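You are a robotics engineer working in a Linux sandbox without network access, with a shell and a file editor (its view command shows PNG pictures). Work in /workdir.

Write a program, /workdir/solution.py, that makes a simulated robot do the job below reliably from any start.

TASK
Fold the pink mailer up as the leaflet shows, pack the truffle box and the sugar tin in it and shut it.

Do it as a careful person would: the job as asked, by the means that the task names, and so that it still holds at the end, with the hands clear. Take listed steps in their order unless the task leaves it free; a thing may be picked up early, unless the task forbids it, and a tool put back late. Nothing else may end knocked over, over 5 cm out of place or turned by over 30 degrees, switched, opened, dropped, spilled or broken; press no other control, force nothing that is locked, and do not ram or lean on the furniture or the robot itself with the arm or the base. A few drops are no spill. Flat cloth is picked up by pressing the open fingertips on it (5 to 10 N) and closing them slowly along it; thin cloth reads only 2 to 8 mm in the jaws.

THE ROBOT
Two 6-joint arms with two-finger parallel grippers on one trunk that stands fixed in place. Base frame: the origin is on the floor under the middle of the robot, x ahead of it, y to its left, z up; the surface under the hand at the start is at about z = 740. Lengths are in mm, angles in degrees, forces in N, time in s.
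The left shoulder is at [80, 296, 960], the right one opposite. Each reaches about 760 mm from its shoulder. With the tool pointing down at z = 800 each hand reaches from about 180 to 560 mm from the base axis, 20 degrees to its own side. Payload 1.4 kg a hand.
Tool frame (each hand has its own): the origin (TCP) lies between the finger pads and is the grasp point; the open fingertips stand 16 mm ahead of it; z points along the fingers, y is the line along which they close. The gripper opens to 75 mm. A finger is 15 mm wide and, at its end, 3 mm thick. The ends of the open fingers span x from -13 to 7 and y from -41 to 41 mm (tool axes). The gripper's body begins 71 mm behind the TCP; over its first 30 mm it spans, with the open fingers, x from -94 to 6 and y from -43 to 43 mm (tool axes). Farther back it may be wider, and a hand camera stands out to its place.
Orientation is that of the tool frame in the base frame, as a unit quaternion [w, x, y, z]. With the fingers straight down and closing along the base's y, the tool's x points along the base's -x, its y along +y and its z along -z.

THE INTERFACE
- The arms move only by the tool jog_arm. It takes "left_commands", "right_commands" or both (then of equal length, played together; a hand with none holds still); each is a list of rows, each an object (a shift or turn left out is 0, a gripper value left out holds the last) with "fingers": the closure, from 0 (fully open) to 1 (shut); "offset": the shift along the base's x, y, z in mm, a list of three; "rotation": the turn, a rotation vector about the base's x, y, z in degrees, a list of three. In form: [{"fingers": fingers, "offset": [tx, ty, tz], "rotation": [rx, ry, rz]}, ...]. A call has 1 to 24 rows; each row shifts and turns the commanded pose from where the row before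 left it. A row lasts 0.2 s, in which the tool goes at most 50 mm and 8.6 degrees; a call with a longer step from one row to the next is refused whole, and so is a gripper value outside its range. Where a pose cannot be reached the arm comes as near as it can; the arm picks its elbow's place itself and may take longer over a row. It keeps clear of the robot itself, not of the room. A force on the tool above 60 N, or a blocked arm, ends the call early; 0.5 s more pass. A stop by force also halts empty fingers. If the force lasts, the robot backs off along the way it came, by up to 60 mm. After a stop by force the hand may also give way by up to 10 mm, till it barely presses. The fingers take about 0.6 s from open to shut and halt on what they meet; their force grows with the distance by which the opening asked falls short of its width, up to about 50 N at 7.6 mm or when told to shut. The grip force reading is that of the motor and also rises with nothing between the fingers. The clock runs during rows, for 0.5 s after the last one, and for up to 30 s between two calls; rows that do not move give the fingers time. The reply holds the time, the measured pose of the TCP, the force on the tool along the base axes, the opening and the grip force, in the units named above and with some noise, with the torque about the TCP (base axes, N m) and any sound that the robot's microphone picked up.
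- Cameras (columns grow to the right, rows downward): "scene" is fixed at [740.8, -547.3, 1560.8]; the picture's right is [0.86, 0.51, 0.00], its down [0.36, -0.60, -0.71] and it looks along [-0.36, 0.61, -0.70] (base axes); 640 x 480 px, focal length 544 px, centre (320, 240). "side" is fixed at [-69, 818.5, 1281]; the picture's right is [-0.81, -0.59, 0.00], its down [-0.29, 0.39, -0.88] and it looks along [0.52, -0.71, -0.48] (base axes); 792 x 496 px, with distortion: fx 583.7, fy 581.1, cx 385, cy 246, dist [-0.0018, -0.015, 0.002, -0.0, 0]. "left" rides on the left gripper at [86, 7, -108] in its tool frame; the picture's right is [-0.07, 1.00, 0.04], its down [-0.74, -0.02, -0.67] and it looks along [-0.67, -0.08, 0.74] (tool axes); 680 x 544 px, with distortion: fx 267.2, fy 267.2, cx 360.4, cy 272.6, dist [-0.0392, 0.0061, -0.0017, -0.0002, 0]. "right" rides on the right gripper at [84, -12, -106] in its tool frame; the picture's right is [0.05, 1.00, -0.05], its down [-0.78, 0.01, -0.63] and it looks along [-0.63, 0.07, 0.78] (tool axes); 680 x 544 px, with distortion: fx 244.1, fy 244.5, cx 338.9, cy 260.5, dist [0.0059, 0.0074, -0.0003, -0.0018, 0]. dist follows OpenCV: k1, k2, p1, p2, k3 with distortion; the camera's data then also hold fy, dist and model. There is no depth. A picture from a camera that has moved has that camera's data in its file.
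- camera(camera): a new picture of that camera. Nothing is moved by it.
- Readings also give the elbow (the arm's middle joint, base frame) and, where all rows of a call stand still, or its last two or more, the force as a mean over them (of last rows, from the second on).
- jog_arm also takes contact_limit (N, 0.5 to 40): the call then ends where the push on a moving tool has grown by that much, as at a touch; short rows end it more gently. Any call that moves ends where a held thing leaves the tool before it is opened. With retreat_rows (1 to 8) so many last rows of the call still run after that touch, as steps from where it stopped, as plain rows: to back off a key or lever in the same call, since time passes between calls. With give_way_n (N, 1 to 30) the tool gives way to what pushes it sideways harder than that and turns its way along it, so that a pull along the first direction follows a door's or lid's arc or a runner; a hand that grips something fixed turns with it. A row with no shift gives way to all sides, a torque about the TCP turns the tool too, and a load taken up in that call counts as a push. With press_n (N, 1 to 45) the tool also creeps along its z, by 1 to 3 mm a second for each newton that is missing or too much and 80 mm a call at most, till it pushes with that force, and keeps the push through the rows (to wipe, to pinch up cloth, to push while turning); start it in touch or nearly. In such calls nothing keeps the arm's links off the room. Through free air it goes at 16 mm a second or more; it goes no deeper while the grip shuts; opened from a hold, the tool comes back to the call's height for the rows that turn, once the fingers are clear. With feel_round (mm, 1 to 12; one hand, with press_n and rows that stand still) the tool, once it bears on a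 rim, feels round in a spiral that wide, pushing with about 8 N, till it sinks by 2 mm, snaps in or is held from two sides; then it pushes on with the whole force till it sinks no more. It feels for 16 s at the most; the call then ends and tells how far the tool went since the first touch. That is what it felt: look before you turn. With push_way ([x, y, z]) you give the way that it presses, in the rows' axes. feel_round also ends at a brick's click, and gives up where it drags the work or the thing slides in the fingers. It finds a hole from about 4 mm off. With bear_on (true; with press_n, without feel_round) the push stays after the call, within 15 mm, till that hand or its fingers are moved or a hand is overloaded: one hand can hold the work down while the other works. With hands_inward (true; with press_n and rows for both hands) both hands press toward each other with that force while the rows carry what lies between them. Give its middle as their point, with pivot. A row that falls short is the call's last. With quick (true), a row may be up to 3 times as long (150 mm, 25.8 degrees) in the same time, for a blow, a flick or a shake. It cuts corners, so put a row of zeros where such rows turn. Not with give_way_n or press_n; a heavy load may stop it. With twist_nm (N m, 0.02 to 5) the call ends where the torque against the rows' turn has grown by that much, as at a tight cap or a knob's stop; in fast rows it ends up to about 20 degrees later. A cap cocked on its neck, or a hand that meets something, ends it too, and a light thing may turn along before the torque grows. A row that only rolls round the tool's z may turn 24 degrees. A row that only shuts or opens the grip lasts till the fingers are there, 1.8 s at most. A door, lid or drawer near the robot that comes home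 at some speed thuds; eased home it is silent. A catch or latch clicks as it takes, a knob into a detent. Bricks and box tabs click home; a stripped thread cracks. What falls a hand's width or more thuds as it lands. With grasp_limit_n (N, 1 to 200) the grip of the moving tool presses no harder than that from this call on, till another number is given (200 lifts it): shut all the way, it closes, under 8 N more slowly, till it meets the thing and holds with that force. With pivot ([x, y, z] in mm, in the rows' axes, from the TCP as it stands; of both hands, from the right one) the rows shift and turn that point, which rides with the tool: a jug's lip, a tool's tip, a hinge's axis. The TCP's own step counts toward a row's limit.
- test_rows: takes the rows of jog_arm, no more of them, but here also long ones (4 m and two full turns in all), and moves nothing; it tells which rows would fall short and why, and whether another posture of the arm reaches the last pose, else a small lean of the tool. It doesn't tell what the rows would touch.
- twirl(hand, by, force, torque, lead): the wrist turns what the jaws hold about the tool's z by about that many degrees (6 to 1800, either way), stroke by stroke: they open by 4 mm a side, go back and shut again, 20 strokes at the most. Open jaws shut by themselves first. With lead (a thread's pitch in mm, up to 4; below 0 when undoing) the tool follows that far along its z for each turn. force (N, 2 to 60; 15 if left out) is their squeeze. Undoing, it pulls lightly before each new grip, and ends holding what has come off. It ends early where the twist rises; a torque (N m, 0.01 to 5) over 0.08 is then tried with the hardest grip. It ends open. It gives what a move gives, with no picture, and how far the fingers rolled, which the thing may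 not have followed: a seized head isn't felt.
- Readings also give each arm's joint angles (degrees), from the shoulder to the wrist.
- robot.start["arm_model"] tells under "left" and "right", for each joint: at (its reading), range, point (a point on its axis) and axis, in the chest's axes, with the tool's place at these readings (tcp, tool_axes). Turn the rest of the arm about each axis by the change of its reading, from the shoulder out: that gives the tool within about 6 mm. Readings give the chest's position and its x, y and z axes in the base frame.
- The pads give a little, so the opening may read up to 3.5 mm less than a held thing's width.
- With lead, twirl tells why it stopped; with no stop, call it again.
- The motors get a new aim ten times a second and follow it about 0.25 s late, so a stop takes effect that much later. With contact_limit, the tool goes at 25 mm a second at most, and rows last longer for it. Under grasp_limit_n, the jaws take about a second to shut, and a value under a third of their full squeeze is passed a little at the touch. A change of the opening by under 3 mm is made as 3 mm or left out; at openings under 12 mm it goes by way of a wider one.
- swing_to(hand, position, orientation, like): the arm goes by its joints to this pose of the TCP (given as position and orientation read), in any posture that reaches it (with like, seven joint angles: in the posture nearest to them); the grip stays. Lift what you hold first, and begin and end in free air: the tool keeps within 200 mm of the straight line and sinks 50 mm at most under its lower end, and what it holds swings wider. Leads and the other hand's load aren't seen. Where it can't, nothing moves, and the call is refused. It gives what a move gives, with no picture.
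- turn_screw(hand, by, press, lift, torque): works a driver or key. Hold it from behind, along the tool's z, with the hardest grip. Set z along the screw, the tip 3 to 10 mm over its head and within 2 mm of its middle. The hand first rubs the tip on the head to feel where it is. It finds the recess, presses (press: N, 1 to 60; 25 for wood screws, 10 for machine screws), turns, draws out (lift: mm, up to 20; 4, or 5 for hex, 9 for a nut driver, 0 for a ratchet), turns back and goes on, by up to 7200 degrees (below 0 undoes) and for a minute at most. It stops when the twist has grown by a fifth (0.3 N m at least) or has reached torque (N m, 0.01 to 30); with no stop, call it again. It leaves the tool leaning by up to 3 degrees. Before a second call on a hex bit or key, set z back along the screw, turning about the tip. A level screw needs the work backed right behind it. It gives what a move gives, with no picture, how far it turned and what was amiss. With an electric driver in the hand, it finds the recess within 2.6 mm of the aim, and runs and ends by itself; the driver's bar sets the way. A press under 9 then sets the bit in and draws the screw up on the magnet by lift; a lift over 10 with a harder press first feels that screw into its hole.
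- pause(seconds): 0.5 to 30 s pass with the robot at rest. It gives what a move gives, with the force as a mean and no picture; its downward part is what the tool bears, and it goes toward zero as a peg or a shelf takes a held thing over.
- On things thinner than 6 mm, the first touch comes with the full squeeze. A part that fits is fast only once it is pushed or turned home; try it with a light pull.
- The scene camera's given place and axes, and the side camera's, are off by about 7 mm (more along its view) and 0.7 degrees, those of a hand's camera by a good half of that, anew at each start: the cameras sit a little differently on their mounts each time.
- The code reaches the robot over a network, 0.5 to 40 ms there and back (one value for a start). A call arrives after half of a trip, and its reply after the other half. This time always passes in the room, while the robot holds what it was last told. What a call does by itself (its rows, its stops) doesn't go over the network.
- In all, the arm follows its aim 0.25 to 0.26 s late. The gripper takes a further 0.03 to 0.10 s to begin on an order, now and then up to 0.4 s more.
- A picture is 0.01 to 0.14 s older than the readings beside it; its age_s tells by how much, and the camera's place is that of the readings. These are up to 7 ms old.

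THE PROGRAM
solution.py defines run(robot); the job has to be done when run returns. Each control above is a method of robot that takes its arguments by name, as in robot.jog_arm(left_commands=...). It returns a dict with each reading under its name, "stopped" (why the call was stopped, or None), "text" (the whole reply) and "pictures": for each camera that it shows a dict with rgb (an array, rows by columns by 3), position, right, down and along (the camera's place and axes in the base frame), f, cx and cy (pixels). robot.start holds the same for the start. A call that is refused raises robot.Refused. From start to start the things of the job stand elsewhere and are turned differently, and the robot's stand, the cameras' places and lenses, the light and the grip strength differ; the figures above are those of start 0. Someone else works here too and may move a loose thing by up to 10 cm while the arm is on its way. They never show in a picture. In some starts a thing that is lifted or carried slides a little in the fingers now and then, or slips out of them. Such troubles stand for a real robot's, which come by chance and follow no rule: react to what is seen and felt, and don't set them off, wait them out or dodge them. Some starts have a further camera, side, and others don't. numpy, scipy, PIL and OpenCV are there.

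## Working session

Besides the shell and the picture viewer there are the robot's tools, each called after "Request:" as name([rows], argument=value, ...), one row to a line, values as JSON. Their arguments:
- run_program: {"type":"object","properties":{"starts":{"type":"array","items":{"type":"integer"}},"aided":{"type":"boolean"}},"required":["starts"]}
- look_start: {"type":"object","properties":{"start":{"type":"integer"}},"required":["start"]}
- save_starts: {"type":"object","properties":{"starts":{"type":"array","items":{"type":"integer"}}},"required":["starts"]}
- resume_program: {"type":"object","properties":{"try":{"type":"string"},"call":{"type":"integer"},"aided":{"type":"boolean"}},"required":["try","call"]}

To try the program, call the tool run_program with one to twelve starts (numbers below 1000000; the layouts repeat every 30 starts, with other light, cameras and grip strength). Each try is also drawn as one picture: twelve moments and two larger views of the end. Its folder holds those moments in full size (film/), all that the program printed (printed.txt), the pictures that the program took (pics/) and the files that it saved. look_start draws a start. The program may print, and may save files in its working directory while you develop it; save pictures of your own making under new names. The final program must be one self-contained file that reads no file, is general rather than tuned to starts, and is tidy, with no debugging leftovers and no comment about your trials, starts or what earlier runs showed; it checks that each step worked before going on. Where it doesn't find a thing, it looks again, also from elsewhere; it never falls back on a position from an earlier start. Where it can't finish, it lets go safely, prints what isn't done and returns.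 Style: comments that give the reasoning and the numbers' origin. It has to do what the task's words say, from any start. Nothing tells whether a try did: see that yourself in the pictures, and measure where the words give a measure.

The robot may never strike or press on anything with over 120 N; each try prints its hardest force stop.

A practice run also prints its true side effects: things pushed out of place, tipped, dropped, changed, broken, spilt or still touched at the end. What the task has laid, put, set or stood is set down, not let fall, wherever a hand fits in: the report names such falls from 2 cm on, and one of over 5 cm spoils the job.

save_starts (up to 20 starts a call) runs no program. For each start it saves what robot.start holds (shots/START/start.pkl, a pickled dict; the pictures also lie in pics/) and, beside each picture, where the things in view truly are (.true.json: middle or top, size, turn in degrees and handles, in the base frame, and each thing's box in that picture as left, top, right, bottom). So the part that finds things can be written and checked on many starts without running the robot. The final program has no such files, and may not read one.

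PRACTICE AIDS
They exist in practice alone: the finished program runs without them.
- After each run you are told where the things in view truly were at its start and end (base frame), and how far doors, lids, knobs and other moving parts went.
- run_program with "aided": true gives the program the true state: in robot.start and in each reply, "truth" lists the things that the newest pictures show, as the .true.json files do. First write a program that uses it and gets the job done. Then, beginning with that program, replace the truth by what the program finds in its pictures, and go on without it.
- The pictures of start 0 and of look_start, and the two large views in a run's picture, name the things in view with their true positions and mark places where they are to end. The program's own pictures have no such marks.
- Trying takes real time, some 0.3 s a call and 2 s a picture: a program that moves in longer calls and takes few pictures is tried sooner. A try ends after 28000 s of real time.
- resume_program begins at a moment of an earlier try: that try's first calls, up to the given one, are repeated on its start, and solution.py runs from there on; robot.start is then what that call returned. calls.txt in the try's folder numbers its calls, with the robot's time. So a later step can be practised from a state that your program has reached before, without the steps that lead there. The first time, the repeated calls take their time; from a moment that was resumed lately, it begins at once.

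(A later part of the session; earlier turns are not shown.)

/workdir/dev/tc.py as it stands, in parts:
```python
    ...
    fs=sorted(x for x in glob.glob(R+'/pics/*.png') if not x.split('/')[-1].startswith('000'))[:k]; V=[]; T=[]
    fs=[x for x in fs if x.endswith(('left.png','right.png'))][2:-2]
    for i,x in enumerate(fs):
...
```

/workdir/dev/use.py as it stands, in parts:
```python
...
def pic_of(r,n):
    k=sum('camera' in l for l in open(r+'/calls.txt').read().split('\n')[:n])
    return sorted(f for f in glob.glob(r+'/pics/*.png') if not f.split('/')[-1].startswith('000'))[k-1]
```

Request:
run_program(starts=[232,262,240,271,269,245,246,247,248,251,255,260])

```text
start 232: the program ran to its end; ended at 1145 s after 562 calls; force stops 0; side effects: none; picture: runs/179_start232/film.png
truly, at the start (base frame, mm): pink mailer middle [360.0, -45.0, 742.0], turned -123.0 degrees; truffle box middle [605.0, 130.0, 751.0], turned -99.0 degrees; pink mailer inside top [363.0, -47.0, 743.0], turned -123.0 degrees; sugar tin middle [360.0, -307.0, 749.0], turned 114.0 degrees; copper post middle [364.0, 464.0, 771.0], turned -46.0 degrees; copper post middle [338.0, 412.0, 771.0], turned 0.0 degrees; copper post middle [347.0, 583.0, 771.0], turned -8.0 degrees; copper post middle [338.0, 348.0, 771.0], turned -9.0 degrees; white globe middle [375.0, -547.0, 765.0], turned 34.0 degrees; battery middle [221.0, -631.0, 755.0], turned -49.0 degrees; napkin holder middle [540.0, 479.0, 755.0], turned -100.0 degrees; battery rest middle [205.0, -645.0, 748.0], turned -49.0 degrees; battery middle [190.0, -658.0, 755.0], turned -49.0 degrees; white globe middle [425.0, -514.0, 765.0], turned 34.0 degrees; white globe middle [408.0, -597.0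, 765.0], turned 34.0 degrees; globe holder middle [417.0, -555.0, 746.0], turned -56.0 degrees
truly, at the end (base frame, mm): pink mailer middle [418.0, -3.0, 742.0], turned -90.0 degrees; truffle box middle [452.0, 13.0, 754.0], turned -90.0 degrees; pink mailer inside top [422.0, -3.0, 743.0], turned -90.0 degrees; sugar tin middle [400.0, -14.0, 752.0], turned 116.0 degrees; copper post middle [338.0, 348.0, 771.0], turned -9.0 degrees; copper post middle [338.0, 412.0, 771.0], turned 0.0 degrees; copper post middle [364.0, 464.0, 771.0], turned -46.0 degrees; white globe middle [425.0, -514.0, 765.0], turned 34.0 degrees; white globe middle [375.0, -547.0, 765.0], turned 34.0 degrees; pink mailer right wall top middle [418.0, -93.0, 808.0], turned to 93.7 degrees (shut 90.0, open 0.0); pink mailer left wall top middle [418.0, 87.0, 808.0], turned to 94.0 degrees (shut 90.0, open 0.0); copper post middle [347.0, 583.0, 771.0], turned -8.0 degrees; globe holder middle [417.0, -555.0, 746.0], turned -56.0 degrees; white globe middle [458.0, -564.0, 765.0], turned 34.0 degrees; pink mailer left front ear middle [385.0, 87.0, 774.0], turned to 89.5 degrees (shut 90.0, open 0.0); pink mailer right outer wall middle [418.0, -97.0, 775.0], turned to 89.6 degrees (shut 90.0, open 0.0)
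truly, parts that move: pink mailer right back ear turns from 90 (shut) to 0 (open) degrees: 0 at the start, 0 to 149.6 on the way, 89.5 at the end; pink mailer right inner wall turns from 90 (shut) to 0 (open) degrees: 0 at the start, 0 to 127.3 on the way, 85.7 at the end; pink mailer right lid wing turns from 90 (shut) to 0 (open) degrees: 0 at the start, 0 to 170 on the way, 100.4 at the end; pink mailer right wall top turns from 90 (shut) to 0 (open) degrees: 0 at the start, 0 to 94.9 on the way, 93.7 at the end; pink mailer right outer wall turns from 90 (shut) to 0 (open) degrees: -0 at the start, -0 to 90.5 on the way, 89.6 at the end; pink mailer left front ear turns from 90 (shut) to 0 (open) degrees: -0 at the start, -19.9 to 149.9 on the way, 89.5 at the end; pink mailer front wall turns from 90 (shut) to 0 (open) degrees: 0 at the start, 0 to 143.6 on the way, 89.4 at the end; pink mailer left outer wall turns from 90 (shut) to 0 (open) degrees: -0 at the start, -0 to 91.5 on the way, 89.6 at the end
The mailer is folded, packed and shut.

start 262: the program ran to its end; ended at 1083 s after 537 calls; force stops 0; side effects: none; picture: runs/179_start262/film.png
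truly, at the start (base frame, mm): pink mailer middle [360.0, -45.0, 742.0], turned -123.0 degrees; truffle box middle [605.0, 130.0, 751.0], turned -99.0 degrees; pink mailer inside top [363.0, -47.0, 743.0], turned -123.0 degrees; sugar tin middle [360.0, -307.0, 749.0], turned 114.0 degrees; copper post middle [338.0, 412.0, 771.0], turned 0.0 degrees; copper post middle [364.0, 464.0, 771.0], turned -46.0 degrees; copper post middle [338.0, 348.0, 771.0], turned -9.0 degrees; copper post middle [347.0, 583.0, 771.0], turned -8.0 degrees; pink mailer right wall top middle [270.0, -182.0, 742.0], turned to 0.0 degrees (shut 90.0, open 0.0); pink mailer right inner wall middle [250.0, -212.0, 742.0], turned to 0.0 degrees (shut 90.0, open 0.0); pink mailer right outer wall middle [290.0, -151.0, 742.0], turned to -0.0 degrees (shut 90.0, open 0.0); pink mailer right back ear middle [372.0, -192.0, 742.0], turned to 0.0 degrees (shut 90.0, open 0.0); pink mailer right front ear middle [220.0, -92.0, 742.0], turned to -0.0 degrees (shut 90.0, open 0.0); pink mailer right lid wing middle [455.0, -235.0, 742.0], turned to 0.0 degrees (shut 90.0, open 0.0); pink mailer back wall middle [437.0, -95.0, 742.0], turned to -0.0 degrees (shut 90.0, open 0.0); pink mailer front wall middle [282.0, 6.0, 742.0], turned to 0.0 degrees (shut 90.0, open 0.0)
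truly, at the end (base frame, mm): pink mailer middle [428.0, 2.0, 742.0], turned -89.0 degrees; truffle box middle [462.0, 5.0, 754.0], turned -89.0 degrees; pink mailer inside top [432.0, 2.0, 743.0], turned -89.0 degrees; sugar tin middle [411.0, -10.0, 752.0], turned 118.0 degrees; copper post middle [338.0, 348.0, 771.0], turned -9.0 degrees; copper post middle [338.0, 412.0, 771.0], turned 0.0 degrees; copper post middle [364.0, 464.0, 771.0], turned -46.0 degrees; white globe middle [425.0, -514.0, 765.0], turned 34.0 degrees; white globe middle [375.0, -547.0, 765.0], turned 34.0 degrees; copper post middle [347.0, 583.0, 771.0], turned -8.0 degrees; pink mailer left wall top middle [426.0, 92.0, 809.0], turned to 93.5 degrees (shut 90.0, open 0.0); pink mailer right wall top middle [429.0, -88.0, 809.0], turned to 93.0 degrees (shut 90.0, open 0.0); globe holder middle [417.0, -555.0, 746.0], turned -56.0 degrees; pink mailer left front ear middle [393.0, 92.0, 774.0], turned to 89.5 degrees (shut 90.0, open 0.0); pink mailer right front ear middle [396.0, -89.0, 774.0], turned to 89.5 degrees (shut 90.0, open 0.0); white globe middle [458.0, -564.0, 765.0], turned 34.0 degrees
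truly, parts that move: pink mailer right wall top turns from 90 (shut) to 0 (open) degrees: 0 at the start, 0 to 94.7 on the way, 93 at the end; pink mailer right inner wall turns from 90 (shut) to 0 (open) degrees: 0 at the start, 0 to 131.4 on the way, 86.4 at the end; pink mailer right outer wall turns from 90 (shut) to 0 (open) degrees: -0 at the start, -0.3 to 90.6 on the way, 89.6 at the end; pink mailer right back ear turns from 90 (shut) to 0 (open) degrees: 0 at the start, 0 to 165.1 on the way, 89.5 at the end; pink mailer right front ear turns from 90 (shut) to 0 (open) degrees: -0 at the start, -75.3 to 150 on the way, 89.5 at the end; pink mailer right lid wing turns from 90 (shut) to 0 (open) degrees: 0 at the start, 0 to 172 on the way, 101.7 at the end; pink mailer back wall turns from 90 (shut) to 0 (open) degrees: -0 at the start, -1 to 91.1 on the way, 90.8 at the end; pink mailer front wall turns from 90 (shut) to 0 (open) degrees: 0 at the start, 0 to 160.3 on the way, 89.4 at the end
The mailer is folded, packed and shut.

start 240: the program ran to its end; ended at 1066 s after 520 calls; force stops 0; side effects: none; picture: runs/179_start240/film.png
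truly, at the start (base frame, mm): pink mailer middle [398.0, 102.0, 742.0], turned -152.0 degrees; truffle box middle [396.0, 504.0, 751.0], turned -9.0 degrees; pink mailer inside top [399.0, 98.0, 743.0], turned -152.0 degrees; sugar tin middle [480.0, -221.0, 749.0], turned 160.0 degrees; copper post middle [188.0, 619.0, 771.0], turned 62.0 degrees; copper post middle [174.0, 538.0, 771.0], turned 13.0 degrees; battery middle [398.0, -325.0, 755.0], turned -138.0 degrees; copper post middle [193.0, 719.0, 771.0], turned 41.0 degrees; battery rest middle [384.0, -310.0, 748.0], turned -138.0 degrees; battery middle [370.0, -294.0, 755.0], turned -138.0 degrees; napkin holder middle [364.0, 704.0, 755.0], turned -79.0 degrees; white globe middle [573.0, -340.0, 766.0], turned 17.0 degrees; marquee heart middle [533.0, -576.0, 754.0], turned -105.0 degrees; white globe middle [555.0, -281.0, 766.0], turned 17.0 degrees; copper post middle [133.0, 786.0, 771.0], turned -15.0 degrees; globe holder middle [593.0, -301.0, 746.0], turned -73.0 degrees
truly, at the end (base frame, mm): pink mailer middle [423.0, -4.0, 742.0], turned -92.0 degrees; truffle box middle [456.0, -3.0, 754.0], turned -92.0 degrees; pink mailer inside top [427.0, -4.0, 743.0], turned -92.0 degrees; sugar tin middle [402.0, -15.0, 752.0], turned 135.0 degrees; battery middle [370.0, -294.0, 755.0], turned -138.0 degrees; battery middle [398.0, -325.0, 755.0], turned -138.0 degrees; battery rest middle [384.0, -310.0, 748.0], turned -138.0 degrees; white globe middle [555.0, -281.0, 766.0], turned 17.0 degrees; pink mailer right wall top middle [420.0, -94.0, 808.0], turned to 93.5 degrees (shut 90.0, open 0.0); white globe middle [573.0, -340.0, 766.0], turned 17.0 degrees; copper post middle [174.0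, 538.0, 771.0], turned 13.0 degrees; pink mailer left wall top middle [426.0, 87.0, 808.0], turned to 93.8 degrees (shut 90.0, open 0.0); pink mailer right front ear middle [387.0, -93.0, 774.0], turned to 89.5 degrees (shut 90.0, open 0.0); pink mailer right outer wall middle [420.0, -97.0, 775.0], turned to 89.6 degrees (shut 90.0, open 0.0); pink mailer left front ear middle [393.0, 88.0, 774.0], turned to 89.5 degrees (shut 90.0, open 0.0); pink mailer right inner wall middle [420.0, -90.0, 775.0], turned to 85.9 degrees (shut 90.0, open 0.0)
truly, parts that move: pink mailer front wall turns from 90 (shut) to 0 (open) degrees: 0 at the start, 0 to 160.9 on the way, 89.4 at the end; pink mailer left front ear turns from 90 (shut) to 0 (open) degrees: -0 at the start, -77.2 to 150.1 on the way, 89.5 at the end; pink mailer right front ear turns from 90 (shut) to 0 (open) degrees: -0 at the start, -77.2 to 149.6 on the way, 89.5 at the end; pink mailer left outer wall turns from 90 (shut) to 0 (open) degrees: -0 at the start, -0 to 90.5 on the way, 89.6 at the end; pink mailer right lid wing turns from 90 (shut) to 0 (open) degrees: 0 at the start, -0.4 to 168.4 on the way, 99.5 at the end; pink mailer back wall turns from 90 (shut) to 0 (open) degrees: -0 at the start, -0.2 to 91.1 on the way, 90.8 at the end; pink mailer right outer wall turns from 90 (shut) to 0 (open) degrees: -0 at the start, -0 to 90.4 on the way, 89.6 at the end; pink mailer left back ear turns from 90 (shut) to 0 (open) degrees: 0 at the start, 0 to 157.6 on the way, 89.5 at the end
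The mailer is folded, packed and shut.

start 271: the program ran to its end; ended at 1044 s after 520 calls; force stops 0; side effects: none; picture: runs/179_start271/film.png
truly, at the start (base frame, mm): pink mailer middle [374.0, 33.0, 742.0], turned -112.0 degrees; truffle box middle [504.0, 359.0, 752.0], turned 179.0 degrees; pink mailer inside top [378.0, 31.0, 744.0], turned -112.0 degrees; sugar tin middle [428.0, -298.0, 750.0], turned -97.0 degrees; pink mailer left front ear middle [334.0, 175.0, 742.0], turned to -0.0 degrees (shut 90.0, open 0.0); pink mailer front wall middle [289.0, 67.0, 742.0], turned to 0.0 degrees (shut 90.0, open 0.0); pink mailer left outer wall middle [422.0, 150.0, 742.0], turned to -0.0 degrees (shut 90.0, open 0.0); pink mailer left wall top middle [436.0, 184.0, 742.0], turned to -0.0 degrees (shut 90.0, open 0.0); pink mailer right inner wall middle [299.0, -153.0, 742.0], turned to 0.0 degrees (shut 90.0, open 0.0); pink mailer right wall top middle [313.0, -119.0, 742.0], turned to 0.0 degrees (shut 90.0, open 0.0); pink mailer left inner wall middle [450.0, 218.0, 742.0], turned to -0.0 degrees (shut 90.0, open 0.0); pink mailer right outer wall middle [327.0, -85.0, 742.0], turned to -0.0 degrees (shut 90.0, open 0.0); pink mailer right front ear middle [246.0, -41.0, 742.0], turned to -0.0 degrees (shut 90.0, open 0.0); pink mailer left back ear middle [503.0, 106.0, 742.0], turned to 0.0 degrees (shut 90.0, open 0.0); pink mailer right back ear middle [415.0, -109.0, 742.0], turned to 0.0 degrees (shut 90.0, open 0.0); pink mailer back wall middle [460.0, -2.0, 742.0], turned to -0.0 degrees (shut 90.0, open 0.0)
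truly, at the end (base frame, mm): pink mailer middle [417.0, 0.0, 742.0], turned -90.0 degrees; truffle box middle [452.0, 1.0, 755.0], turned 90.0 degrees; pink mailer inside top [421.0, 0.0, 744.0], turned -90.0 degrees; sugar tin middle [403.0, -12.0, 753.0], turned -94.0 degrees; white globe middle [418.0, -408.0, 766.0], turned 20.0 degrees; copper post middle [305.0, 462.0, 772.0], turned 39.0 degrees; white globe middle [476.0, -387.0, 766.0], turned 20.0 degrees; white globe middle [439.0, -465.0, 766.0], turned 20.0 degrees; globe holder middle [457.0, -426.0, 747.0], turned -70.0 degrees; white globe middle [497.0, -444.0, 766.0], turned 20.0 degrees; battery middle [268.0, -509.0, 756.0], turned -109.0 degrees; battery middle [308.0, -523.0, 756.0], turned -109.0 degrees; battery rest middle [288.0, -516.0, 748.0], turned -109.0 degrees; pink mailer right wall top middle [418.0, -91.0, 809.0], turned to 92.5 degrees (shut 90.0, open 0.0); pink mailer left wall top middle [417.0, 90.0, 809.0], turned to 93.7 degrees (shut 90.0, open 0.0); pink mailer right front ear middle [385.0, -91.0, 775.0], turned to 89.5 degrees (shut 90.0, open 0.0)
truly, parts that move: pink mailer left front ear turns from 90 (shut) to 0 (open) degrees: -0 at the start, -77.1 to 150 on the way, 89.5 at the end; pink mailer front wall turns from 90 (shut) to 0 (open) degrees: 0 at the start, 0 to 160.8 on the way, 89.3 at the end; pink mailer left outer wall turns from 90 (shut) to 0 (open) degrees: -0 at the start, -0 to 90.6 on the way, 89.6 at the end; pink mailer left wall top turns from 90 (shut) to 0 (open) degrees: -0 at the start, -0 to 95 on the way, 93.7 at the end; pink mailer right inner wall turns from 90 (shut) to 0 (open) degrees: 0 at the start, 0 to 129.5 on the way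, 86.8 at the end; pink mailer right wall top turns from 90 (shut) to 0 (open) degrees: 0 at the start, -0.6 to 94.4 on the way, 92.5 at the end; pink mailer left inner wall turns from 90 (shut) to 0 (open) degrees: -0 at the start, -0 to 131.5 on the way, 85.7 at the end; pink mailer right outer wall turns from 90 (shut) to 0 (open) degrees: -0 at the start, -0 to 90.5 on the way, 89.6 at the end
The mailer is folded, packed and shut.

start 269: the program ran to its end; ended at 1060 s after 521 calls; force stops 0; side effects: none; picture: runs/179_start269/film.png
truly, at the start (base frame, mm): pink mailer middle [451.0, 214.0, 739.0], turned -94.0 degrees; truffle box middle [597.0, 484.0, 749.0], turned 159.0 degrees; pink mailer inside top [455.0, 214.0, 741.0], turned -94.0 degrees; sugar tin middle [633.0, -92.0, 746.0], turned -68.0 degrees; battery middle [458.0, -416.0, 753.0], turned -59.0 degrees; battery middle [494.0, -395.0, 753.0], turned -59.0 degrees; battery rest middle [475.0, -405.0, 745.0], turned -59.0 degrees; white globe middle [568.0, -327.0, 764.0], turned -34.0 degrees; copper post middle [274.0, 521.0, 769.0], turned 58.0 degrees; white globe middle [619.0, -361.0, 764.0], turned -34.0 degrees; white globe middle [603.0, -276.0, 764.0], turned -34.0 degrees; globe holder middle [611.0, -319.0, 744.0], turned -124.0 degrees; copper post middle [240.0, 705.0, 769.0], turned -34.0 degrees; copper post middle [297.0, 688.0, 769.0], turned -39.0 degrees; white globe middle [654.0, -310.0, 764.0], turned -34.0 degrees; marquee heart middle [570.0, -604.0, 751.0], turned -135.0 degrees
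truly, at the end (base frame, mm): pink mailer middle [392.0, -2.0, 739.0], turned -92.0 degrees; truffle box middle [427.0, 0.0, 752.0], turned 88.0 degrees; sugar tin middle [378.0, -17.0, 749.0], turned -66.0 degrees; battery middle [458.0, -416.0, 753.0], turned -59.0 degrees; battery middle [494.0, -395.0, 753.0], turned -59.0 degrees; battery rest middle [475.0, -405.0, 745.0], turned -59.0 degrees; copper post middle [274.0, 521.0, 769.0], turned 58.0 degrees; pink mailer right wall top middle [389.0, -92.0, 806.0], turned to 92.6 degrees (shut 90.0, open 0.0); pink mailer left wall top middle [395.0, 88.0, 806.0], turned to 92.9 degrees (shut 90.0, open 0.0); white globe middle [568.0, -327.0, 764.0], turned -34.0 degrees; pink mailer left front ear middle [362.0, 89.0, 772.0], turned to 89.5 degrees (shut 90.0, open 0.0); pink mailer right front ear middle [356.0, -91.0, 772.0], turned to 89.5 degrees (shut 90.0, open 0.0); pink mailer right outer wall middle [389.0, -95.0, 773.0], turned to 89.6 degrees (shut 90.0, open 0.0); pink mailer left outer wall middle [395.0, 92.0, 773.0], turned to 89.6 degrees (shut 90.0, open 0.0); pink mailer right inner wall middle [389.0, -88.0, 773.0], turned to 86.8 degrees (shut 90.0, open 0.0); pink mailer left inner wall middle [395.0, 84.0, 773.0], turned to 86.5 degrees (shut 90.0, open 0.0)
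truly, parts that move: pink mailer left front ear turns from 90 (shut) to 0 (open) degrees: -0 at the start, -72.5 to 148.8 on the way, 89.5 at the end; pink mailer front wall turns from 90 (shut) to 0 (open) degrees: 0 at the start, 0 to 159.4 on the way, 89.2 at the end; pink mailer left outer wall turns from 90 (shut) to 0 (open) degrees: -0 at the start, -1.3 to 90.4 on the way, 89.6 at the end; pink mailer left wall top turns from 90 (shut) to 0 (open) degrees: -0 at the start, -0 to 94.9 on the way, 92.9 at the end; pink mailer left inner wall turns from 90 (shut) to 0 (open) degrees: -0 at the start, -0 to 120.6 on the way, 86.5 at the end; pink mailer left back ear turns from 90 (shut) to 0 (open) degrees: 0 at the start, 0 to 154.6 on the way, 89.5 at the end; pink mailer right front ear turns from 90 (shut) to 0 (open) degrees: -0 at the start, -72.5 to 150.1 on the way, 89.5 at the end; pink mailer right outer wall turns from 90 (shut) to 0 (open) degrees: -0 at the start, -0 to 90.4 on the way, 89.6 at the end
The mailer is folded, packed and shut.

start 245: the program ran to its end; ended at 1091 s after 540 calls; force stops 0; side effects: none; picture: runs/179_start245/film.png
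truly, at the start (base frame, mm): pink mailer middle [503.0, -62.0, 736.0], turned 65.0 degrees; truffle box middle [437.0, 260.0, 746.0], turned -16.0 degrees; pink mailer inside top [500.0, -60.0, 738.0], turned 65.0 degrees; sugar tin middle [369.0, -367.0, 744.0], turned 86.0 degrees; pink mailer lid middle [336.0, 15.0, 736.0], turned to -0.0 degrees (shut 90.0, open 0.0); pink mailer left back ear middle [372.0, -129.0, 736.0], turned to 0.0 degrees (shut 90.0, open 0.0); pink mailer tuck flap middle [257.0, 51.0, 736.0], turned to -0.0 degrees (shut 90.0, open 0.0); pink mailer right lid wing middle [380.0, 112.0, 736.0], turned to 0.0 degrees (shut 90.0, open 0.0); pink mailer left wall top middle [435.0, -211.0, 736.0], turned to 0.0 degrees (shut 90.0, open 0.0); pink mailer left inner wall middle [420.0, -244.0, 736.0], turned to 0.0 degrees (shut 90.0, open 0.0); pink mailer left outer wall middle [450.0, -177.0, 736.0], turned to -0.0 degrees (shut 90.0, open 0.0); pink mailer left lid wing middle [291.0, -83.0, 736.0], turned to 0.0 degrees (shut 90.0, open 0.0); pink mailer back wall middle [419.0, -23.0, 736.0], turned to -0.0 degrees (shut 90.0, open 0.0); pink mailer right back ear middle [469.0, 82.0, 736.0], turned to -0.0 degrees (shut 90.0, open 0.0); pink mailer left front ear middle [538.0, -205.0, 736.0], turned to -0.0 degrees (shut 90.0, open 0.0); pink mailer right outer wall middle [556.0, 54.0, 736.0], turned to -0.0 degrees (shut 90.0, open 0.0)
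truly, at the end (base frame, mm): pink mailer middle [413.0, 7.0, 736.0], turned -90.0 degrees; truffle box middle [441.0, 11.0, 749.0], turned -90.0 degrees; pink mailer inside top [417.0, 7.0, 738.0], turned -90.0 degrees; sugar tin middle [393.0, -9.0, 747.0], turned 99.0 degrees; copper post middle [367.0, 340.0, 766.0], turned 24.0 degrees; copper post middle [359.0, 445.0, 766.0], turned -48.0 degrees; copper post middle [404.0, 447.0, 766.0], turned -56.0 degrees; copper post middle [315.0, 547.0, 766.0], turned -1.0 degrees; pink mailer left wall top middle [414.0, 97.0, 803.0], turned to 93.8 degrees (shut 90.0, open 0.0); pink mailer left front ear middle [381.0, 98.0, 769.0], turned to 89.5 degrees (shut 90.0, open 0.0); pink mailer right wall top middle [412.0, -83.0, 803.0], turned to 93.6 degrees (shut 90.0, open 0.0); pink mailer left outer wall middle [414.0, 101.0, 770.0], turned to 89.6 degrees (shut 90.0, open 0.0); pink mailer left inner wall middle [414.0, 94.0, 770.0], turned to 85.6 degrees (shut 90.0, open 0.0); pink mailer left lid wing middle [415.0, 85.0, 776.0], turned to 99.1 degrees (shut 90.0, open 0.0); pink mailer right front ear middle [379.0, -83.0, 769.0], turned to 89.5 degrees (shut 90.0, open 0.0); pink mailer left back ear middle [446.0, 97.0, 768.0], turned to 89.5 degrees (shut 90.0, open 0.0)
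truly, parts that move: pink mailer lid turns from 90 (shut) to 0 (open) degrees: -0 at the start, -24.7 to 91.5 on the way, 91.5 at the end; pink mailer left back ear turns from 90 (shut) to 0 (open) degrees: 0 at the start, 0 to 146 on the way, 89.5 at the end; pink mailer tuck flap turns from 90 (shut) to 0 (open) degrees: -0 at the start, -0 to 114.9 on the way, 88.1 at the end; pink mailer right lid wing turns from 90 (shut) to 0 (open) degrees: 0 at the start, 0 to 165.9 on the way, 98 at the end; pink mailer left wall top turns from 90 (shut) to 0 (open) degrees: 0 at the start, -0.1 to 94.9 on the way, 93.8 at the end; pink mailer left inner wall turns from 90 (shut) to 0 (open) degrees: 0 at the start, -0.1 to 121.2 on the way, 85.6 at the end; pink mailer left outer wall turns from 90 (shut) to 0 (open) degrees: -0 at the start, -0.6 to 90.4 on the way, 89.6 at the end; pink mailer left lid wing turns from 90 (shut) to 0 (open) degrees: 0 at the start, 0 to 167.7 on the way, 99.1 at the end
The mailer is folded, packed and shut.

start 246: the program ran to its end; ended at 1043 s after 529 calls; force stops 0; side effects: none; picture: runs/179_start246/film.png
truly, at the start (base frame, mm): pink mailer middle [387.0, -35.0, 743.0], turned -115.0 degrees; truffle box middle [341.0, 320.0, 754.0], turned 141.0 degrees; pink mailer inside top [390.0, -36.0, 745.0], turned -115.0 degrees; sugar tin middle [535.0, -316.0, 751.0], turned 58.0 degrees; pink mailer left front ear middle [353.0, 109.0, 743.0], turned to -0.0 degrees (shut 90.0, open 0.0); pink mailer front wall middle [303.0, 4.0, 743.0], turned to 0.0 degrees (shut 90.0, open 0.0); pink mailer left outer wall middle [440.0, 81.0, 743.0], turned to -0.0 degrees (shut 90.0, open 0.0); pink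 mailer left wall top middle [455.0, 114.0, 743.0], turned to -0.0 degrees (shut 90.0, open 0.0); pink mailer left inner wall middle [470.0, 147.0, 743.0], turned to -0.0 degrees (shut 90.0, open 0.0); battery middle [340.0, -465.0, 756.0], turned -82.0 degrees; battery middle [379.0, -459.0, 756.0], turned -82.0 degrees; battery rest middle [359.0, -462.0, 749.0], turned -82.0 degrees; pink mailer left back ear middle [518.0, 33.0, 743.0], turned to 0.0 degrees (shut 90.0, open 0.0); pink mailer right front ear middle [255.0, -102.0, 743.0], turned to -0.0 degrees (shut 90.0, open 0.0); pink mailer back wall middle [471.0, -73.0, 743.0], turned to -0.0 degrees (shut 90.0, open 0.0); white globe middle [448.0, -458.0, 767.0], turned -1.0 degrees
truly, at the end (base frame, mm): pink mailer middle [394.0, -11.0, 743.0], turned -89.0 degrees; truffle box middle [430.0, -13.0, 757.0], turned 91.0 degrees; pink mailer inside top [398.0, -11.0, 745.0], turned -89.0 degrees; sugar tin middle [381.0, -29.0, 754.0], turned -19.0 degrees; white globe middle [449.0, -400.0, 767.0], turned -1.0 degrees; battery middle [340.0, -465.0, 756.0], turned -82.0 degrees; copper post middle [233.0, 451.0, 773.0], turned -33.0 degrees; battery middle [379.0, -459.0, 756.0], turned -82.0 degrees; battery rest middle [359.0, -462.0, 749.0], turned -82.0 degrees; white globe middle [448.0, -458.0, 767.0], turned -1.0 degrees; white globe middle [508.0, -400.0, 767.0], turned -1.0 degrees; globe holder middle [478.0, -429.0, 747.0], turned -91.0 degrees; white globe middle [507.0, -459.0, 767.0], turned -1.0 degrees; pink mailer right wall top middle [396.0, -101.0, 810.0], turned to 91.3 degrees (shut 90.0, open 0.0); copper post middle [174.0, 518.0, 773.0], turned 2.0 degrees; pink mailer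 right front ear middle [363.0, -102.0, 776.0], turned to 89.5 degrees (shut 90.0, open 0.0)
truly, parts that move: pink mailer left front ear turns from 90 (shut) to 0 (open) degrees: -0 at the start, -73 to 149.7 on the way, 89.5 at the end; pink mailer front wall turns from 90 (shut) to 0 (open) degrees: 0 at the start, 0 to 159.6 on the way, 88.8 at the end; pink mailer left outer wall turns from 90 (shut) to 0 (open) degrees: -0 at the start, -0.5 to 90.5 on the way, 89.6 at the end; pink mailer left wall top turns from 90 (shut) to 0 (open) degrees: -0 at the start, -0 to 95 on the way, 93.6 at the end; pink mailer left inner wall turns from 90 (shut) to 0 (open) degrees: -0 at the start, -0 to 125.1 on the way, 85.8 at the end; pink mailer left back ear turns from 90 (shut) to 0 (open) degrees: 0 at the start, 0 to 155.5 on the way, 89.5 at the end; pink mailer right front ear turns from 90 (shut) to 0 (open) degrees: -0 at the start, -73 to 150 on the way, 89.5 at the end; pink mailer back wall turns from 90 (shut) to 0 (open) degrees: -0 at the start, -1.3 to 91.1 on the way, 89.5 at the end
The mailer is folded, packed and shut.

start 247: the program ran to its end; ended at 1036 s after 504 calls; force stops 0; side effects: none; picture: runs/179_start247/film.png
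truly, at the start (base frame, mm): pink mailer middle [440.0, 1.0, 741.0], turned -106.0 degrees; truffle box middle [646.0, 117.0, 750.0], turned -171.0 degrees; pink mailer inside top [444.0, 0.0, 742.0], turned -106.0 degrees; sugar tin middle [593.0, -299.0, 748.0], turned -90.0 degrees; battery middle [256.0, -564.0, 754.0], turned -61.0 degrees; battery middle [220.0, -584.0, 754.0], turned -61.0 degrees; pink mailer left front ear middle [384.0, 138.0, 741.0], turned to -0.0 degrees (shut 90.0, open 0.0); battery rest middle [237.0, -574.0, 747.0], turned -61.0 degrees; white globe middle [393.0, -542.0, 765.0], turned -64.0 degrees; pink mailer front wall middle [351.0, 26.0, 741.0], turned to 0.0 degrees (shut 90.0, open 0.0); white globe middle [448.0, -515.0, 765.0], turned -64.0 degrees; white globe middle [420.0, -596.0, 765.0], turned -64.0 degrees; pink mailer left outer wall middle [475.0, 123.0, 741.0], turned to -0.0 degrees (shut 90.0, open 0.0); pink mailer left wall top middle [485.0, 158.0, 741.0], turned to -0.0 degrees (shut 90.0, open 0.0); globe holder middle [434.0, -556.0, 745.0], turned -154.0 degrees; pink mailer left inner wall middle [495.0, 193.0, 741.0], turned to -0.0 degrees (shut 90.0, open 0.0)
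truly, at the end (base frame, mm): pink mailer middle [420.0, -6.0, 741.0], turned -89.0 degrees; truffle box middle [455.0, -1.0, 753.0], turned 91.0 degrees; pink mailer inside top [424.0, -6.0, 742.0], turned -89.0 degrees; sugar tin middle [407.0, -19.0, 751.0], turned -85.0 degrees; copper post middle [457.0, 350.0, 770.0], turned 12.0 degrees; white globe middle [448.0, -515.0, 765.0], turned -64.0 degrees; white globe middle [393.0, -542.0, 765.0], turned -64.0 degrees; copper post middle [452.0, 522.0, 770.0], turned -7.0 degrees; pink mailer right wall top middle [422.0, -96.0, 808.0], turned to 93.3 degrees (shut 90.0, open 0.0); pink mailer left wall top middle [419.0, 84.0, 808.0], turned to 93.6 degrees (shut 90.0, open 0.0); pink mailer right front ear middle [389.0, -97.0, 773.0], turned to 89.5 degrees (shut 90.0, open 0.0); battery middle [256.0, -564.0, 754.0], turned -61.0 degrees; pink mailer right outer wall middle [422.0, -100.0, 775.0], turned to 89.6 degrees (shut 90.0, open 0.0); pink mailer left front ear middle [386.0, 83.0, 773.0], turned to 89.5 degrees (shut 90.0, open 0.0); globe holder middle [434.0, -556.0, 745.0], turned -154.0 degrees; pink mailer right inner wall middle [422.0, -93.0, 775.0], turned to 86.1 degrees (shut 90.0, open 0.0)
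truly, parts that move: pink mailer left front ear turns from 90 (shut) to 0 (open) degrees: -0 at the start, -75.8 to 149.6 on the way, 89.5 at the end; pink mailer front wall turns from 90 (shut) to 0 (open) degrees: 0 at the start, 0 to 160.5 on the way, 89.4 at the end; pink mailer left outer wall turns from 90 (shut) to 0 (open) degrees: -0 at the start, -1.1 to 90.4 on the way, 89.6 at the end; pink mailer left wall top turns from 90 (shut) to 0 (open) degrees: -0 at the start, -0 to 95 on the way, 93.6 at the end; pink mailer left inner wall turns from 90 (shut) to 0 (open) degrees: -0 at the start, -0 to 125.6 on the way, 85.8 at the end; pink mailer right inner wall turns from 90 (shut) to 0 (open) degrees: 0 at the start, 0 to 125 on the way, 86.1 at the end; pink mailer right wall top turns from 90 (shut) to 0 (open) degrees: 0 at the start, -0.8 to 94.9 on the way, 93.3 at the end; pink mailer right outer wall turns from 90 (shut) to 0 (open) degrees: -0 at the start, -0.1 to 90.5 on the way, 89.6 at the end
The mailer is folded, packed and shut.

start 248: the program ran to its end; ended at 1043 s after 507 calls; force stops 0; side effects: none; picture: runs/179_start248/film.png
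truly, at the start (base frame, mm): pink mailer middle [457.0, 134.0, 751.0], turned -134.0 degrees; truffle box middle [577.0, 418.0, 761.0], turned 91.0 degrees; pink mailer inside top [460.0, 131.0, 753.0], turned -134.0 degrees; sugar tin middle [398.0, -199.0, 760.0], turned 113.0 degrees; pink mailer right inner wall middle [317.0, -9.0, 751.0], turned to 0.0 degrees (shut 90.0, open 0.0); pink mailer right wall top middle [342.0, 17.0, 751.0], turned to 0.0 degrees (shut 90.0, open 0.0); pink mailer right outer wall middle [368.0, 43.0, 751.0], turned to -0.0 degrees (shut 90.0, open 0.0); pink mailer right front ear middle [311.0, 115.0, 751.0], turned to -0.0 degrees (shut 90.0, open 0.0); pink mailer right back ear middle [441.0, -13.0, 751.0], turned to 0.0 degrees (shut 90.0, open 0.0); copper post middle [355.0, 534.0, 781.0], turned 32.0 degrees; copper post middle [319.0, 635.0, 781.0], turned -12.0 degrees; pink mailer front wall middle [391.0, 198.0, 751.0], turned to 0.0 degrees (shut 90.0, open 0.0); pink mailer right lid wing middle [513.0, -71.0, 751.0], turned to 0.0 degrees (shut 90.0, open 0.0); copper post middle [383.0, 684.0, 781.0], turned 12.0 degrees; pink mailer back wall middle [523.0, 69.0, 751.0], turned to -0.0 degrees (shut 90.0, open 0.0); copper post middle [346.0, 745.0, 781.0], turned -11.0 degrees
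truly, at the end (base frame, mm): pink mailer middle [431.0, -2.0, 751.0], turned -89.0 degrees; truffle box middle [466.0, 3.0, 764.0], turned 91.0 degrees; pink mailer inside top [435.0, -1.0, 753.0], turned -89.0 degrees; sugar tin middle [415.0, -13.0, 763.0], turned 141.0 degrees; battery middle [308.0, -368.0, 765.0], turned -119.0 degrees; battery middle [343.0, -387.0, 765.0], turned -119.0 degrees; battery rest middle [325.0, -378.0, 757.0], turned -119.0 degrees; white globe middle [447.0, -357.0, 775.0], turned 28.0 degrees; white globe middle [475.0, -409.0, 775.0], turned 28.0 degrees; white globe middle [499.0, -329.0, 775.0], turned 28.0 degrees; globe holder middle [487.0, -369.0, 756.0], turned -62.0 degrees; white globe middle [527.0, -381.0, 775.0], turned 28.0 degrees; copper post middle [355.0, 534.0, 781.0], turned 32.0 degrees; pink mailer right wall top middle [432.0, -92.0, 818.0], turned to 92.8 degrees (shut 90.0, open 0.0); pink mailer left wall top middle [430.0, 89.0, 818.0], turned to 93.7 degrees (shut 90.0, open 0.0); pink mailer right front ear middle [399.0, -92.0, 784.0], turned to 89.5 degrees (shut 90.0, open 0.0)
truly, parts that move: pink mailer right inner wall turns from 90 (shut) to 0 (open) degrees: 0 at the start, 0 to 125.3 on the way, 86.5 at the end; pink mailer right wall top turns from 90 (shut) to 0 (open) degrees: 0 at the start, 0 to 94.5 on the way, 92.8 at the end; pink mailer right outer wall turns from 90 (shut) to 0 (open) degrees: -0 at the start, -0 to 90.5 on the way, 89.6 at the end; pink mailer right front ear turns from 90 (shut) to 0 (open) degrees: -0 at the start, -78.2 to 149.8 on the way, 89.5 at the end; pink mailer right back ear turns from 90 (shut) to 0 (open) degrees: 0 at the start, 0 to 163.2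 on the way, 89.5 at the end; pink mailer front wall turns from 90 (shut) to 0 (open) degrees: 0 at the start, 0 to 161.2 on the way, 89.4 at the end; pink mailer right lid wing turns from 90 (shut) to 0 (open) degrees: 0 at the start, 0 to 166.1 on the way, 98.2 at the end; pink mailer back wall turns from 90 (shut) to 0 (open) degrees: -0 at the start, -0.2 to 91.1 on the way, 90.8 at the end
The mailer is folded, packed and shut.

start 251: the program ran to its end; ended at 1200 s after 584 calls; force stops 0; side effects: none; picture: runs/179_start251/film.png
truly, at the start (base frame, mm): pink mailer middle [529.0, 84.0, 746.0], turned 108.0 degrees; truffle box middle [642.0, 374.0, 755.0], turned 49.0 degrees; pink mailer inside top [525.0, 83.0, 748.0], turned 108.0 degrees; sugar tin middle [501.0, -196.0, 755.0], turned -176.0 degrees; pink mailer tuck flap middle [272.0, 0.0, 746.0], turned to -0.0 degrees (shut 90.0, open 0.0); pink mailer left lid wing middle [387.0, -75.0, 746.0], turned to 0.0 degrees (shut 90.0, open 0.0); pink mailer lid middle [354.0, 27.0, 746.0], turned to -0.0 degrees (shut 90.0, open 0.0); copper post middle [338.0, 523.0, 776.0], turned -15.0 degrees; copper post middle [302.0, 638.0, 776.0], turned 20.0 degrees; pink mailer right lid wing middle [321.0, 128.0, 746.0], turned to 0.0 degrees (shut 90.0, open 0.0); pink mailer left back ear middle [478.0, -55.0, 746.0], turned to 0.0 degrees (shut 90.0, open 0.0); pink mailer back wall middle [441.0, 55.0, 746.0], turned to -0.0 degrees (shut 90.0, open 0.0); copper post middle [340.0, 664.0, 776.0], turned -28.0 degrees; pink mailer right back ear middle [406.0, 166.0, 746.0], turned to 0.0 degrees (shut 90.0, open 0.0); pink mailer left outer wall middle [568.0, -37.0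, 746.0], turned to -0.0 degrees (shut 90.0, open 0.0); copper post middle [358.0, 754.0, 776.0], turned 18.0 degrees
truly, at the end (base frame, mm): pink mailer middle [395.0, -6.0, 746.0], turned -94.0 degrees; truffle box middle [427.0, -7.0, 758.0], turned -94.0 degrees; pink mailer inside top [399.0, -7.0, 748.0], turned -94.0 degrees; sugar tin middle [371.0, -22.0, 758.0], turned 179.0 degrees; battery middle [337.0, -403.0, 759.0], turned -69.0 degrees; battery middle [373.0, -390.0, 759.0], turned -69.0 degrees; battery rest middle [355.0, -397.0, 752.0], turned -69.0 degrees; white globe middle [480.0, -351.0, 769.0], turned 45.0 degrees; copper post middle [338.0, 523.0, 776.0], turned -15.0 degrees; white globe middle [521.0, -310.0, 769.0], turned 45.0 degrees; white globe middle [520.0, -392.0, 769.0], turned 45.0 degrees; globe holder middle [521.0, -351.0, 750.0], turned -45.0 degrees; pink mailer right wall top middle [389.0, -97.0, 813.0], turned to 92.0 degrees (shut 90.0, open 0.0); white globe middle [561.0, -351.0, 769.0], turned 45.0 degrees; pink mailer left wall top middle [401.0, 84.0, 813.0], turned to 93.6 degrees (shut 90.0, open 0.0); pink mailer right outer wall middle [389.0, -100.0, 780.0], turned to 89.6 degrees (shut 90.0, open 0.0)
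truly, parts that move: pink mailer tuck flap turns from 90 (shut) to 0 (open) degrees: -0 at the start, -0.4 to 115 on the way, 88.3 at the end; pink mailer left lid wing turns from 90 (shut) to 0 (open) degrees: 0 at the start, 0 to 165.7 on the way, 97.9 at the end; pink mailer lid turns from 90 (shut) to 0 (open) degrees: -0 at the start, -28.8 to 91.5 on the way, 91.2 at the end; pink mailer right lid wing turns from 90 (shut) to 0 (open) degrees: 0 at the start, 0 to 166 on the way, 98 at the end; pink mailer left back ear turns from 90 (shut) to 0 (open) degrees: 0 at the start, 0 to 154.8 on the way, 89.5 at the end; pink mailer back wall turns from 90 (shut) to 0 (open) degrees: -0 at the start, -0 to 91.1 on the way, 90.4 at the end; pink mailer right back ear turns from 90 (shut) to 0 (open) degrees: 0 at the start, 0 to 153.7 on the way, 89.5 at the end; pink mailer left outer wall turns from 90 (shut) to 0 (open) degrees: -0 at the start, -1 to 90.5 on the way, 89.6 at the end
Trying again: too few pictures show the blank clearly.
The mailer is folded, packed and shut.

start 255: the program ran to its end; ended at 1053 s after 522 calls; force stops 0; side effects: none; picture: runs/179_start255/film.png
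truly, at the start (base frame, mm): pink mailer middle [480.0, 181.0, 743.0], turned -86.0 degrees; truffle box middle [711.0, 404.0, 754.0], turned 108.0 degrees; pink mailer inside top [484.0, 181.0, 745.0], turned -86.0 degrees; sugar tin middle [470.0, -187.0, 752.0], turned 55.0 degrees; copper post middle [340.0, 665.0, 773.0], turned 10.0 degrees; copper post middle [406.0, 609.0, 773.0], turned 27.0 degrees; copper post middle [372.0, 705.0, 773.0], turned 27.0 degrees; battery middle [501.0, -301.0, 757.0], turned -65.0 degrees; battery rest middle [519.0, -292.0, 750.0], turned -65.0 degrees; battery middle [538.0, -283.0, 757.0], turned -65.0 degrees; copper post middle [348.0, 807.0, 773.0], turned 39.0 degrees; marquee heart middle [589.0, -577.0, 755.0], turned -96.0 degrees; white globe middle [642.0, -272.0, 768.0], turned 32.0 degrees; pink mailer left inner wall middle [466.0, 381.0, 743.0], turned to -0.0 degrees (shut 90.0, open 0.0); white globe middle [674.0, -323.0, 768.0], turned 32.0 degrees; pink mailer left front ear middle [381.0, 291.0, 743.0], turned to -0.0 degrees (shut 90.0, open 0.0)
truly, at the end (base frame, mm): pink mailer middle [460.0, -13.0, 743.0], turned -87.0 degrees; truffle box middle [490.0, -3.0, 757.0], turned 93.0 degrees; pink mailer inside top [464.0, -13.0, 745.0], turned -87.0 degrees; sugar tin middle [438.0, -29.0, 755.0], turned 20.0 degrees; battery middle [501.0, -301.0, 757.0], turned -65.0 degrees; battery rest middle [519.0, -292.0, 750.0], turned -65.0 degrees; battery middle [538.0, -283.0, 757.0], turned -65.0 degrees; pink mailer right wall top middle [465.0, -103.0, 810.0], turned to 93.5 degrees (shut 90.0, open 0.0); pink mailer right front ear middle [432.0, -105.0, 776.0], turned to 89.5 degrees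 (shut 90.0, open 0.0); pink mailer right outer wall middle [465.0, -106.0, 777.0], turned to 89.6 degrees (shut 90.0, open 0.0); pink mailer left wall top middle [454.0, 77.0, 810.0], turned to 93.7 degrees (shut 90.0, open 0.0); copper post middle [406.0, 609.0, 773.0], turned 27.0 degrees; pink mailer right inner wall middle [465.0, -99.0, 777.0], turned to 85.9 degrees (shut 90.0, open 0.0); pink mailer right lid wing middle [465.0, -90.0, 784.0], turned to 99.7 degrees (shut 90.0, open 0.0); pink mailer left front ear middle [422.0, 75.0, 776.0], turned to 89.5 degrees (shut 90.0, open 0.0); pink mailer left outer wall middle [454.0, 81.0, 777.0], turned to 89.6 degrees (shut 90.0, open 0.0)
truly, parts that move: pink mailer left inner wall turns from 90 (shut) to 0 (open) degrees: -0 at the start, -0 to 122.9 on the way, 85.6 at the end; pink mailer left front ear turns from 90 (shut) to 0 (open) degrees: -0 at the start, -78.2 to 149.6 on the way, 89.5 at the end; pink mailer left wall top turns from 90 (shut) to 0 (open) degrees: -0 at the start, -0 to 94.9 on the way, 93.7 at the end; pink mailer left outer wall turns from 90 (shut) to 0 (open) degrees: -0 at the start, -1.4 to 90.5 on the way, 89.6 at the end; pink mailer front wall turns from 90 (shut) to 0 (open) degrees: 0 at the start, 0 to 161.2 on the way, 89.4 at the end; pink mailer left back ear turns from 90 (shut) to 0 (open) degrees: 0 at the start, 0 to 155 on the way, 89.5 at the end; pink mailer back wall turns from 90 (shut) to 0 (open) degrees: -0 at the start, -0.5 to 91.1 on the way, 90.8 at the end; pink mailer right front ear turns from 90 (shut) to 0 (open) degrees: -0 at the start, -78.2 to 150.2 on the way, 89.5 at the end
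The mailer is folded, packed and shut.

start 260: the program ran to its end; ended at 1129 s after 546 calls; force stops 0; side effects: none; picture: runs/179_start260/film.png
truly, at the start (base frame, mm): pink mailer middle [398.0, -65.0, 740.0], turned -124.0 degrees; truffle box middle [340.0, 366.0, 749.0], turned 65.0 degrees; pink mailer inside top [401.0, -67.0, 741.0], turned -124.0 degrees; sugar tin middle [387.0, -306.0, 748.0], turned 56.0 degrees; pink mailer left front ear middle [387.0, 83.0, 740.0], turned to -0.0 degrees (shut 90.0, open 0.0); pink mailer left wall top middle [489.0, 71.0, 740.0], turned to -0.0 degrees (shut 90.0, open 0.0); pink mailer left inner wall middle [510.0, 102.0, 740.0], turned to -0.0 degrees (shut 90.0, open 0.0); pink mailer left outer wall middle [469.0, 41.0, 740.0], turned to -0.0 degrees (shut 90.0, open 0.0); battery middle [352.0, -544.0, 753.0], turned -83.0 degrees; pink mailer front wall middle [321.0, -13.0, 740.0], turned to 0.0 degrees (shut 90.0, open 0.0); battery middle [391.0, -539.0, 753.0], turned -83.0 degrees; battery rest middle [371.0, -541.0, 746.0], turned -83.0 degrees; copper post middle [284.0, 413.0, 769.0], turned 1.0 degrees; pink mailer left back ear middle [538.0, -19.0, 740.0], turned to 0.0 degrees (shut 90.0, open 0.0); white globe middle [510.0, -516.0, 763.0], turned 35.0 degrees; pink mailer right front ear middle [258.0, -110.0, 740.0], turned to -0.0 degrees (shut 90.0, open 0.0)
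truly, at the end (base frame, mm): pink mailer middle [400.0, -7.0, 740.0], turned -98.0 degrees; truffle box middle [434.0, -12.0, 752.0], turned -98.0 degrees; pink mailer inside top [404.0, -7.0, 741.0], turned -98.0 degrees; sugar tin middle [381.0, -19.0, 751.0], turned 54.0 degrees; copper post middle [284.0, 413.0, 769.0], turned 1.0 degrees; copper post middle [270.0, 513.0, 769.0], turned 33.0 degrees; battery middle [352.0, -544.0, 753.0], turned -83.0 degrees; battery middle [391.0, -539.0, 753.0], turned -83.0 degrees; battery rest middle [371.0, -541.0, 746.0], turned -83.0 degrees; pink mailer right wall top middle [388.0, -96.0, 807.0], turned to 92.5 degrees (shut 90.0, open 0.0); copper post middle [275.0, 569.0, 769.0], turned 35.0 degrees; pink mailer left wall top middle [412.0, 83.0, 807.0], turned to 92.5 degrees (shut 90.0, open 0.0); pink mailer right outer wall middle [387.0, -100.0, 774.0], turned to 89.6 degrees (shut 90.0, open 0.0); white globe middle [510.0, -516.0, 763.0], turned 35.0 degrees; pink mailer right front ear middle [355.0, -92.0, 772.0], turned to 89.5 degrees (shut 90.0, open 0.0); pink mailer right inner wall middle [388.0, -92.0, 774.0], turned to 86.9 degrees (shut 90.0, open 0.0)
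truly, parts that move: pink mailer left front ear turns from 90 (shut) to 0 (open) degrees: -0 at the start, -76.3 to 149.8 on the way, 89.5 at the end; pink mailer left wall top turns from 90 (shut) to 0 (open) degrees: -0 at the start, -0 to 95.1 on the way, 92.5 at the end; pink mailer left inner wall turns from 90 (shut) to 0 (open) degrees: -0 at the start, -0 to 130.6 on the way, 86.9 at the end; pink mailer left outer wall turns from 90 (shut) to 0 (open) degrees: -0 at the start, -0 to 90.5 on the way, 89.6 at the end; pink mailer front wall turns from 90 (shut) to 0 (open) degrees: 0 at the start, 0 to 160.6 on the way, 88.9 at the end; pink mailer left back ear turns from 90 (shut) to 0 (open) degrees: 0 at the start, 0 to 155.5 on the way, 90 at the end; pink mailer right front ear turns from 90 (shut) to 0 (open) degrees: -0 at the start, -76.3 to 149.8 on the way, 89.5 at the end; pink mailer right inner wall turns from 90 (shut) to 0 (open) degrees: 0 at the start, 0 to 128.5 on the way, 86.9 at the end
The mailer is folded, packed and shut.
```

```bash
cd /workdir; md5sum solution.py dev/final_179.py; ls runs/179_start232/film; cd dev; cat > q.py <<'EOF'
import glob,cv2,json,numpy as np
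ends={232:(418,-3),262:(428,2),240:(423,-4),271:(417,0),269:(392,-2),245:(413,7),246:(394,-11),247:(420,-6),248:(431,-2),251:(395,-6),255:(460,-13),260:(400,-7)}
T=[]
for s,(x,y) in ends.items():
    r=f'/workdir/runs/179_start{s}'
    f=sorted(glob.glob(r+'/film/*.png'))[-1]; a=cv2.imread(f); h,w=a.shape[:2]
    a=cv2.resize(a[h//5:h*4//5,w//5:w*4//5],(330,260))
    g=[p for p in sorted(glob.glob(r+'/pics/*.png')) if p.endswith(('left.png','right.png'))][-1]
    b=cv2.resize(cv2.imread(g),(330,260),interpolation=cv2.INTER_AREA)
    t=np.hstack([a,b]); cv2.putText(t,str(s),(5,22),0,.7,(0,255,255),2); T.append(t)
cv2.imwrite('m.png',np.vstack([np.hstack(T[i:i+3]) for i in range(0,12,3)]))
EOF
python q.py
```

```text
bcb35d758ec314dbdbedb8fb924e7dd0  solution.py
bcb35d758ec314dbdbedb8fb924e7dd0  dev/final_179.py
00_0s.png
01_51s.png
02_133s.png
03_215s.png
04_309s.png
05_432s.png
06_569s.png
07_651s.png
08_732s.png
09_849s.png
10_1051s.png
11_1145s.png
```

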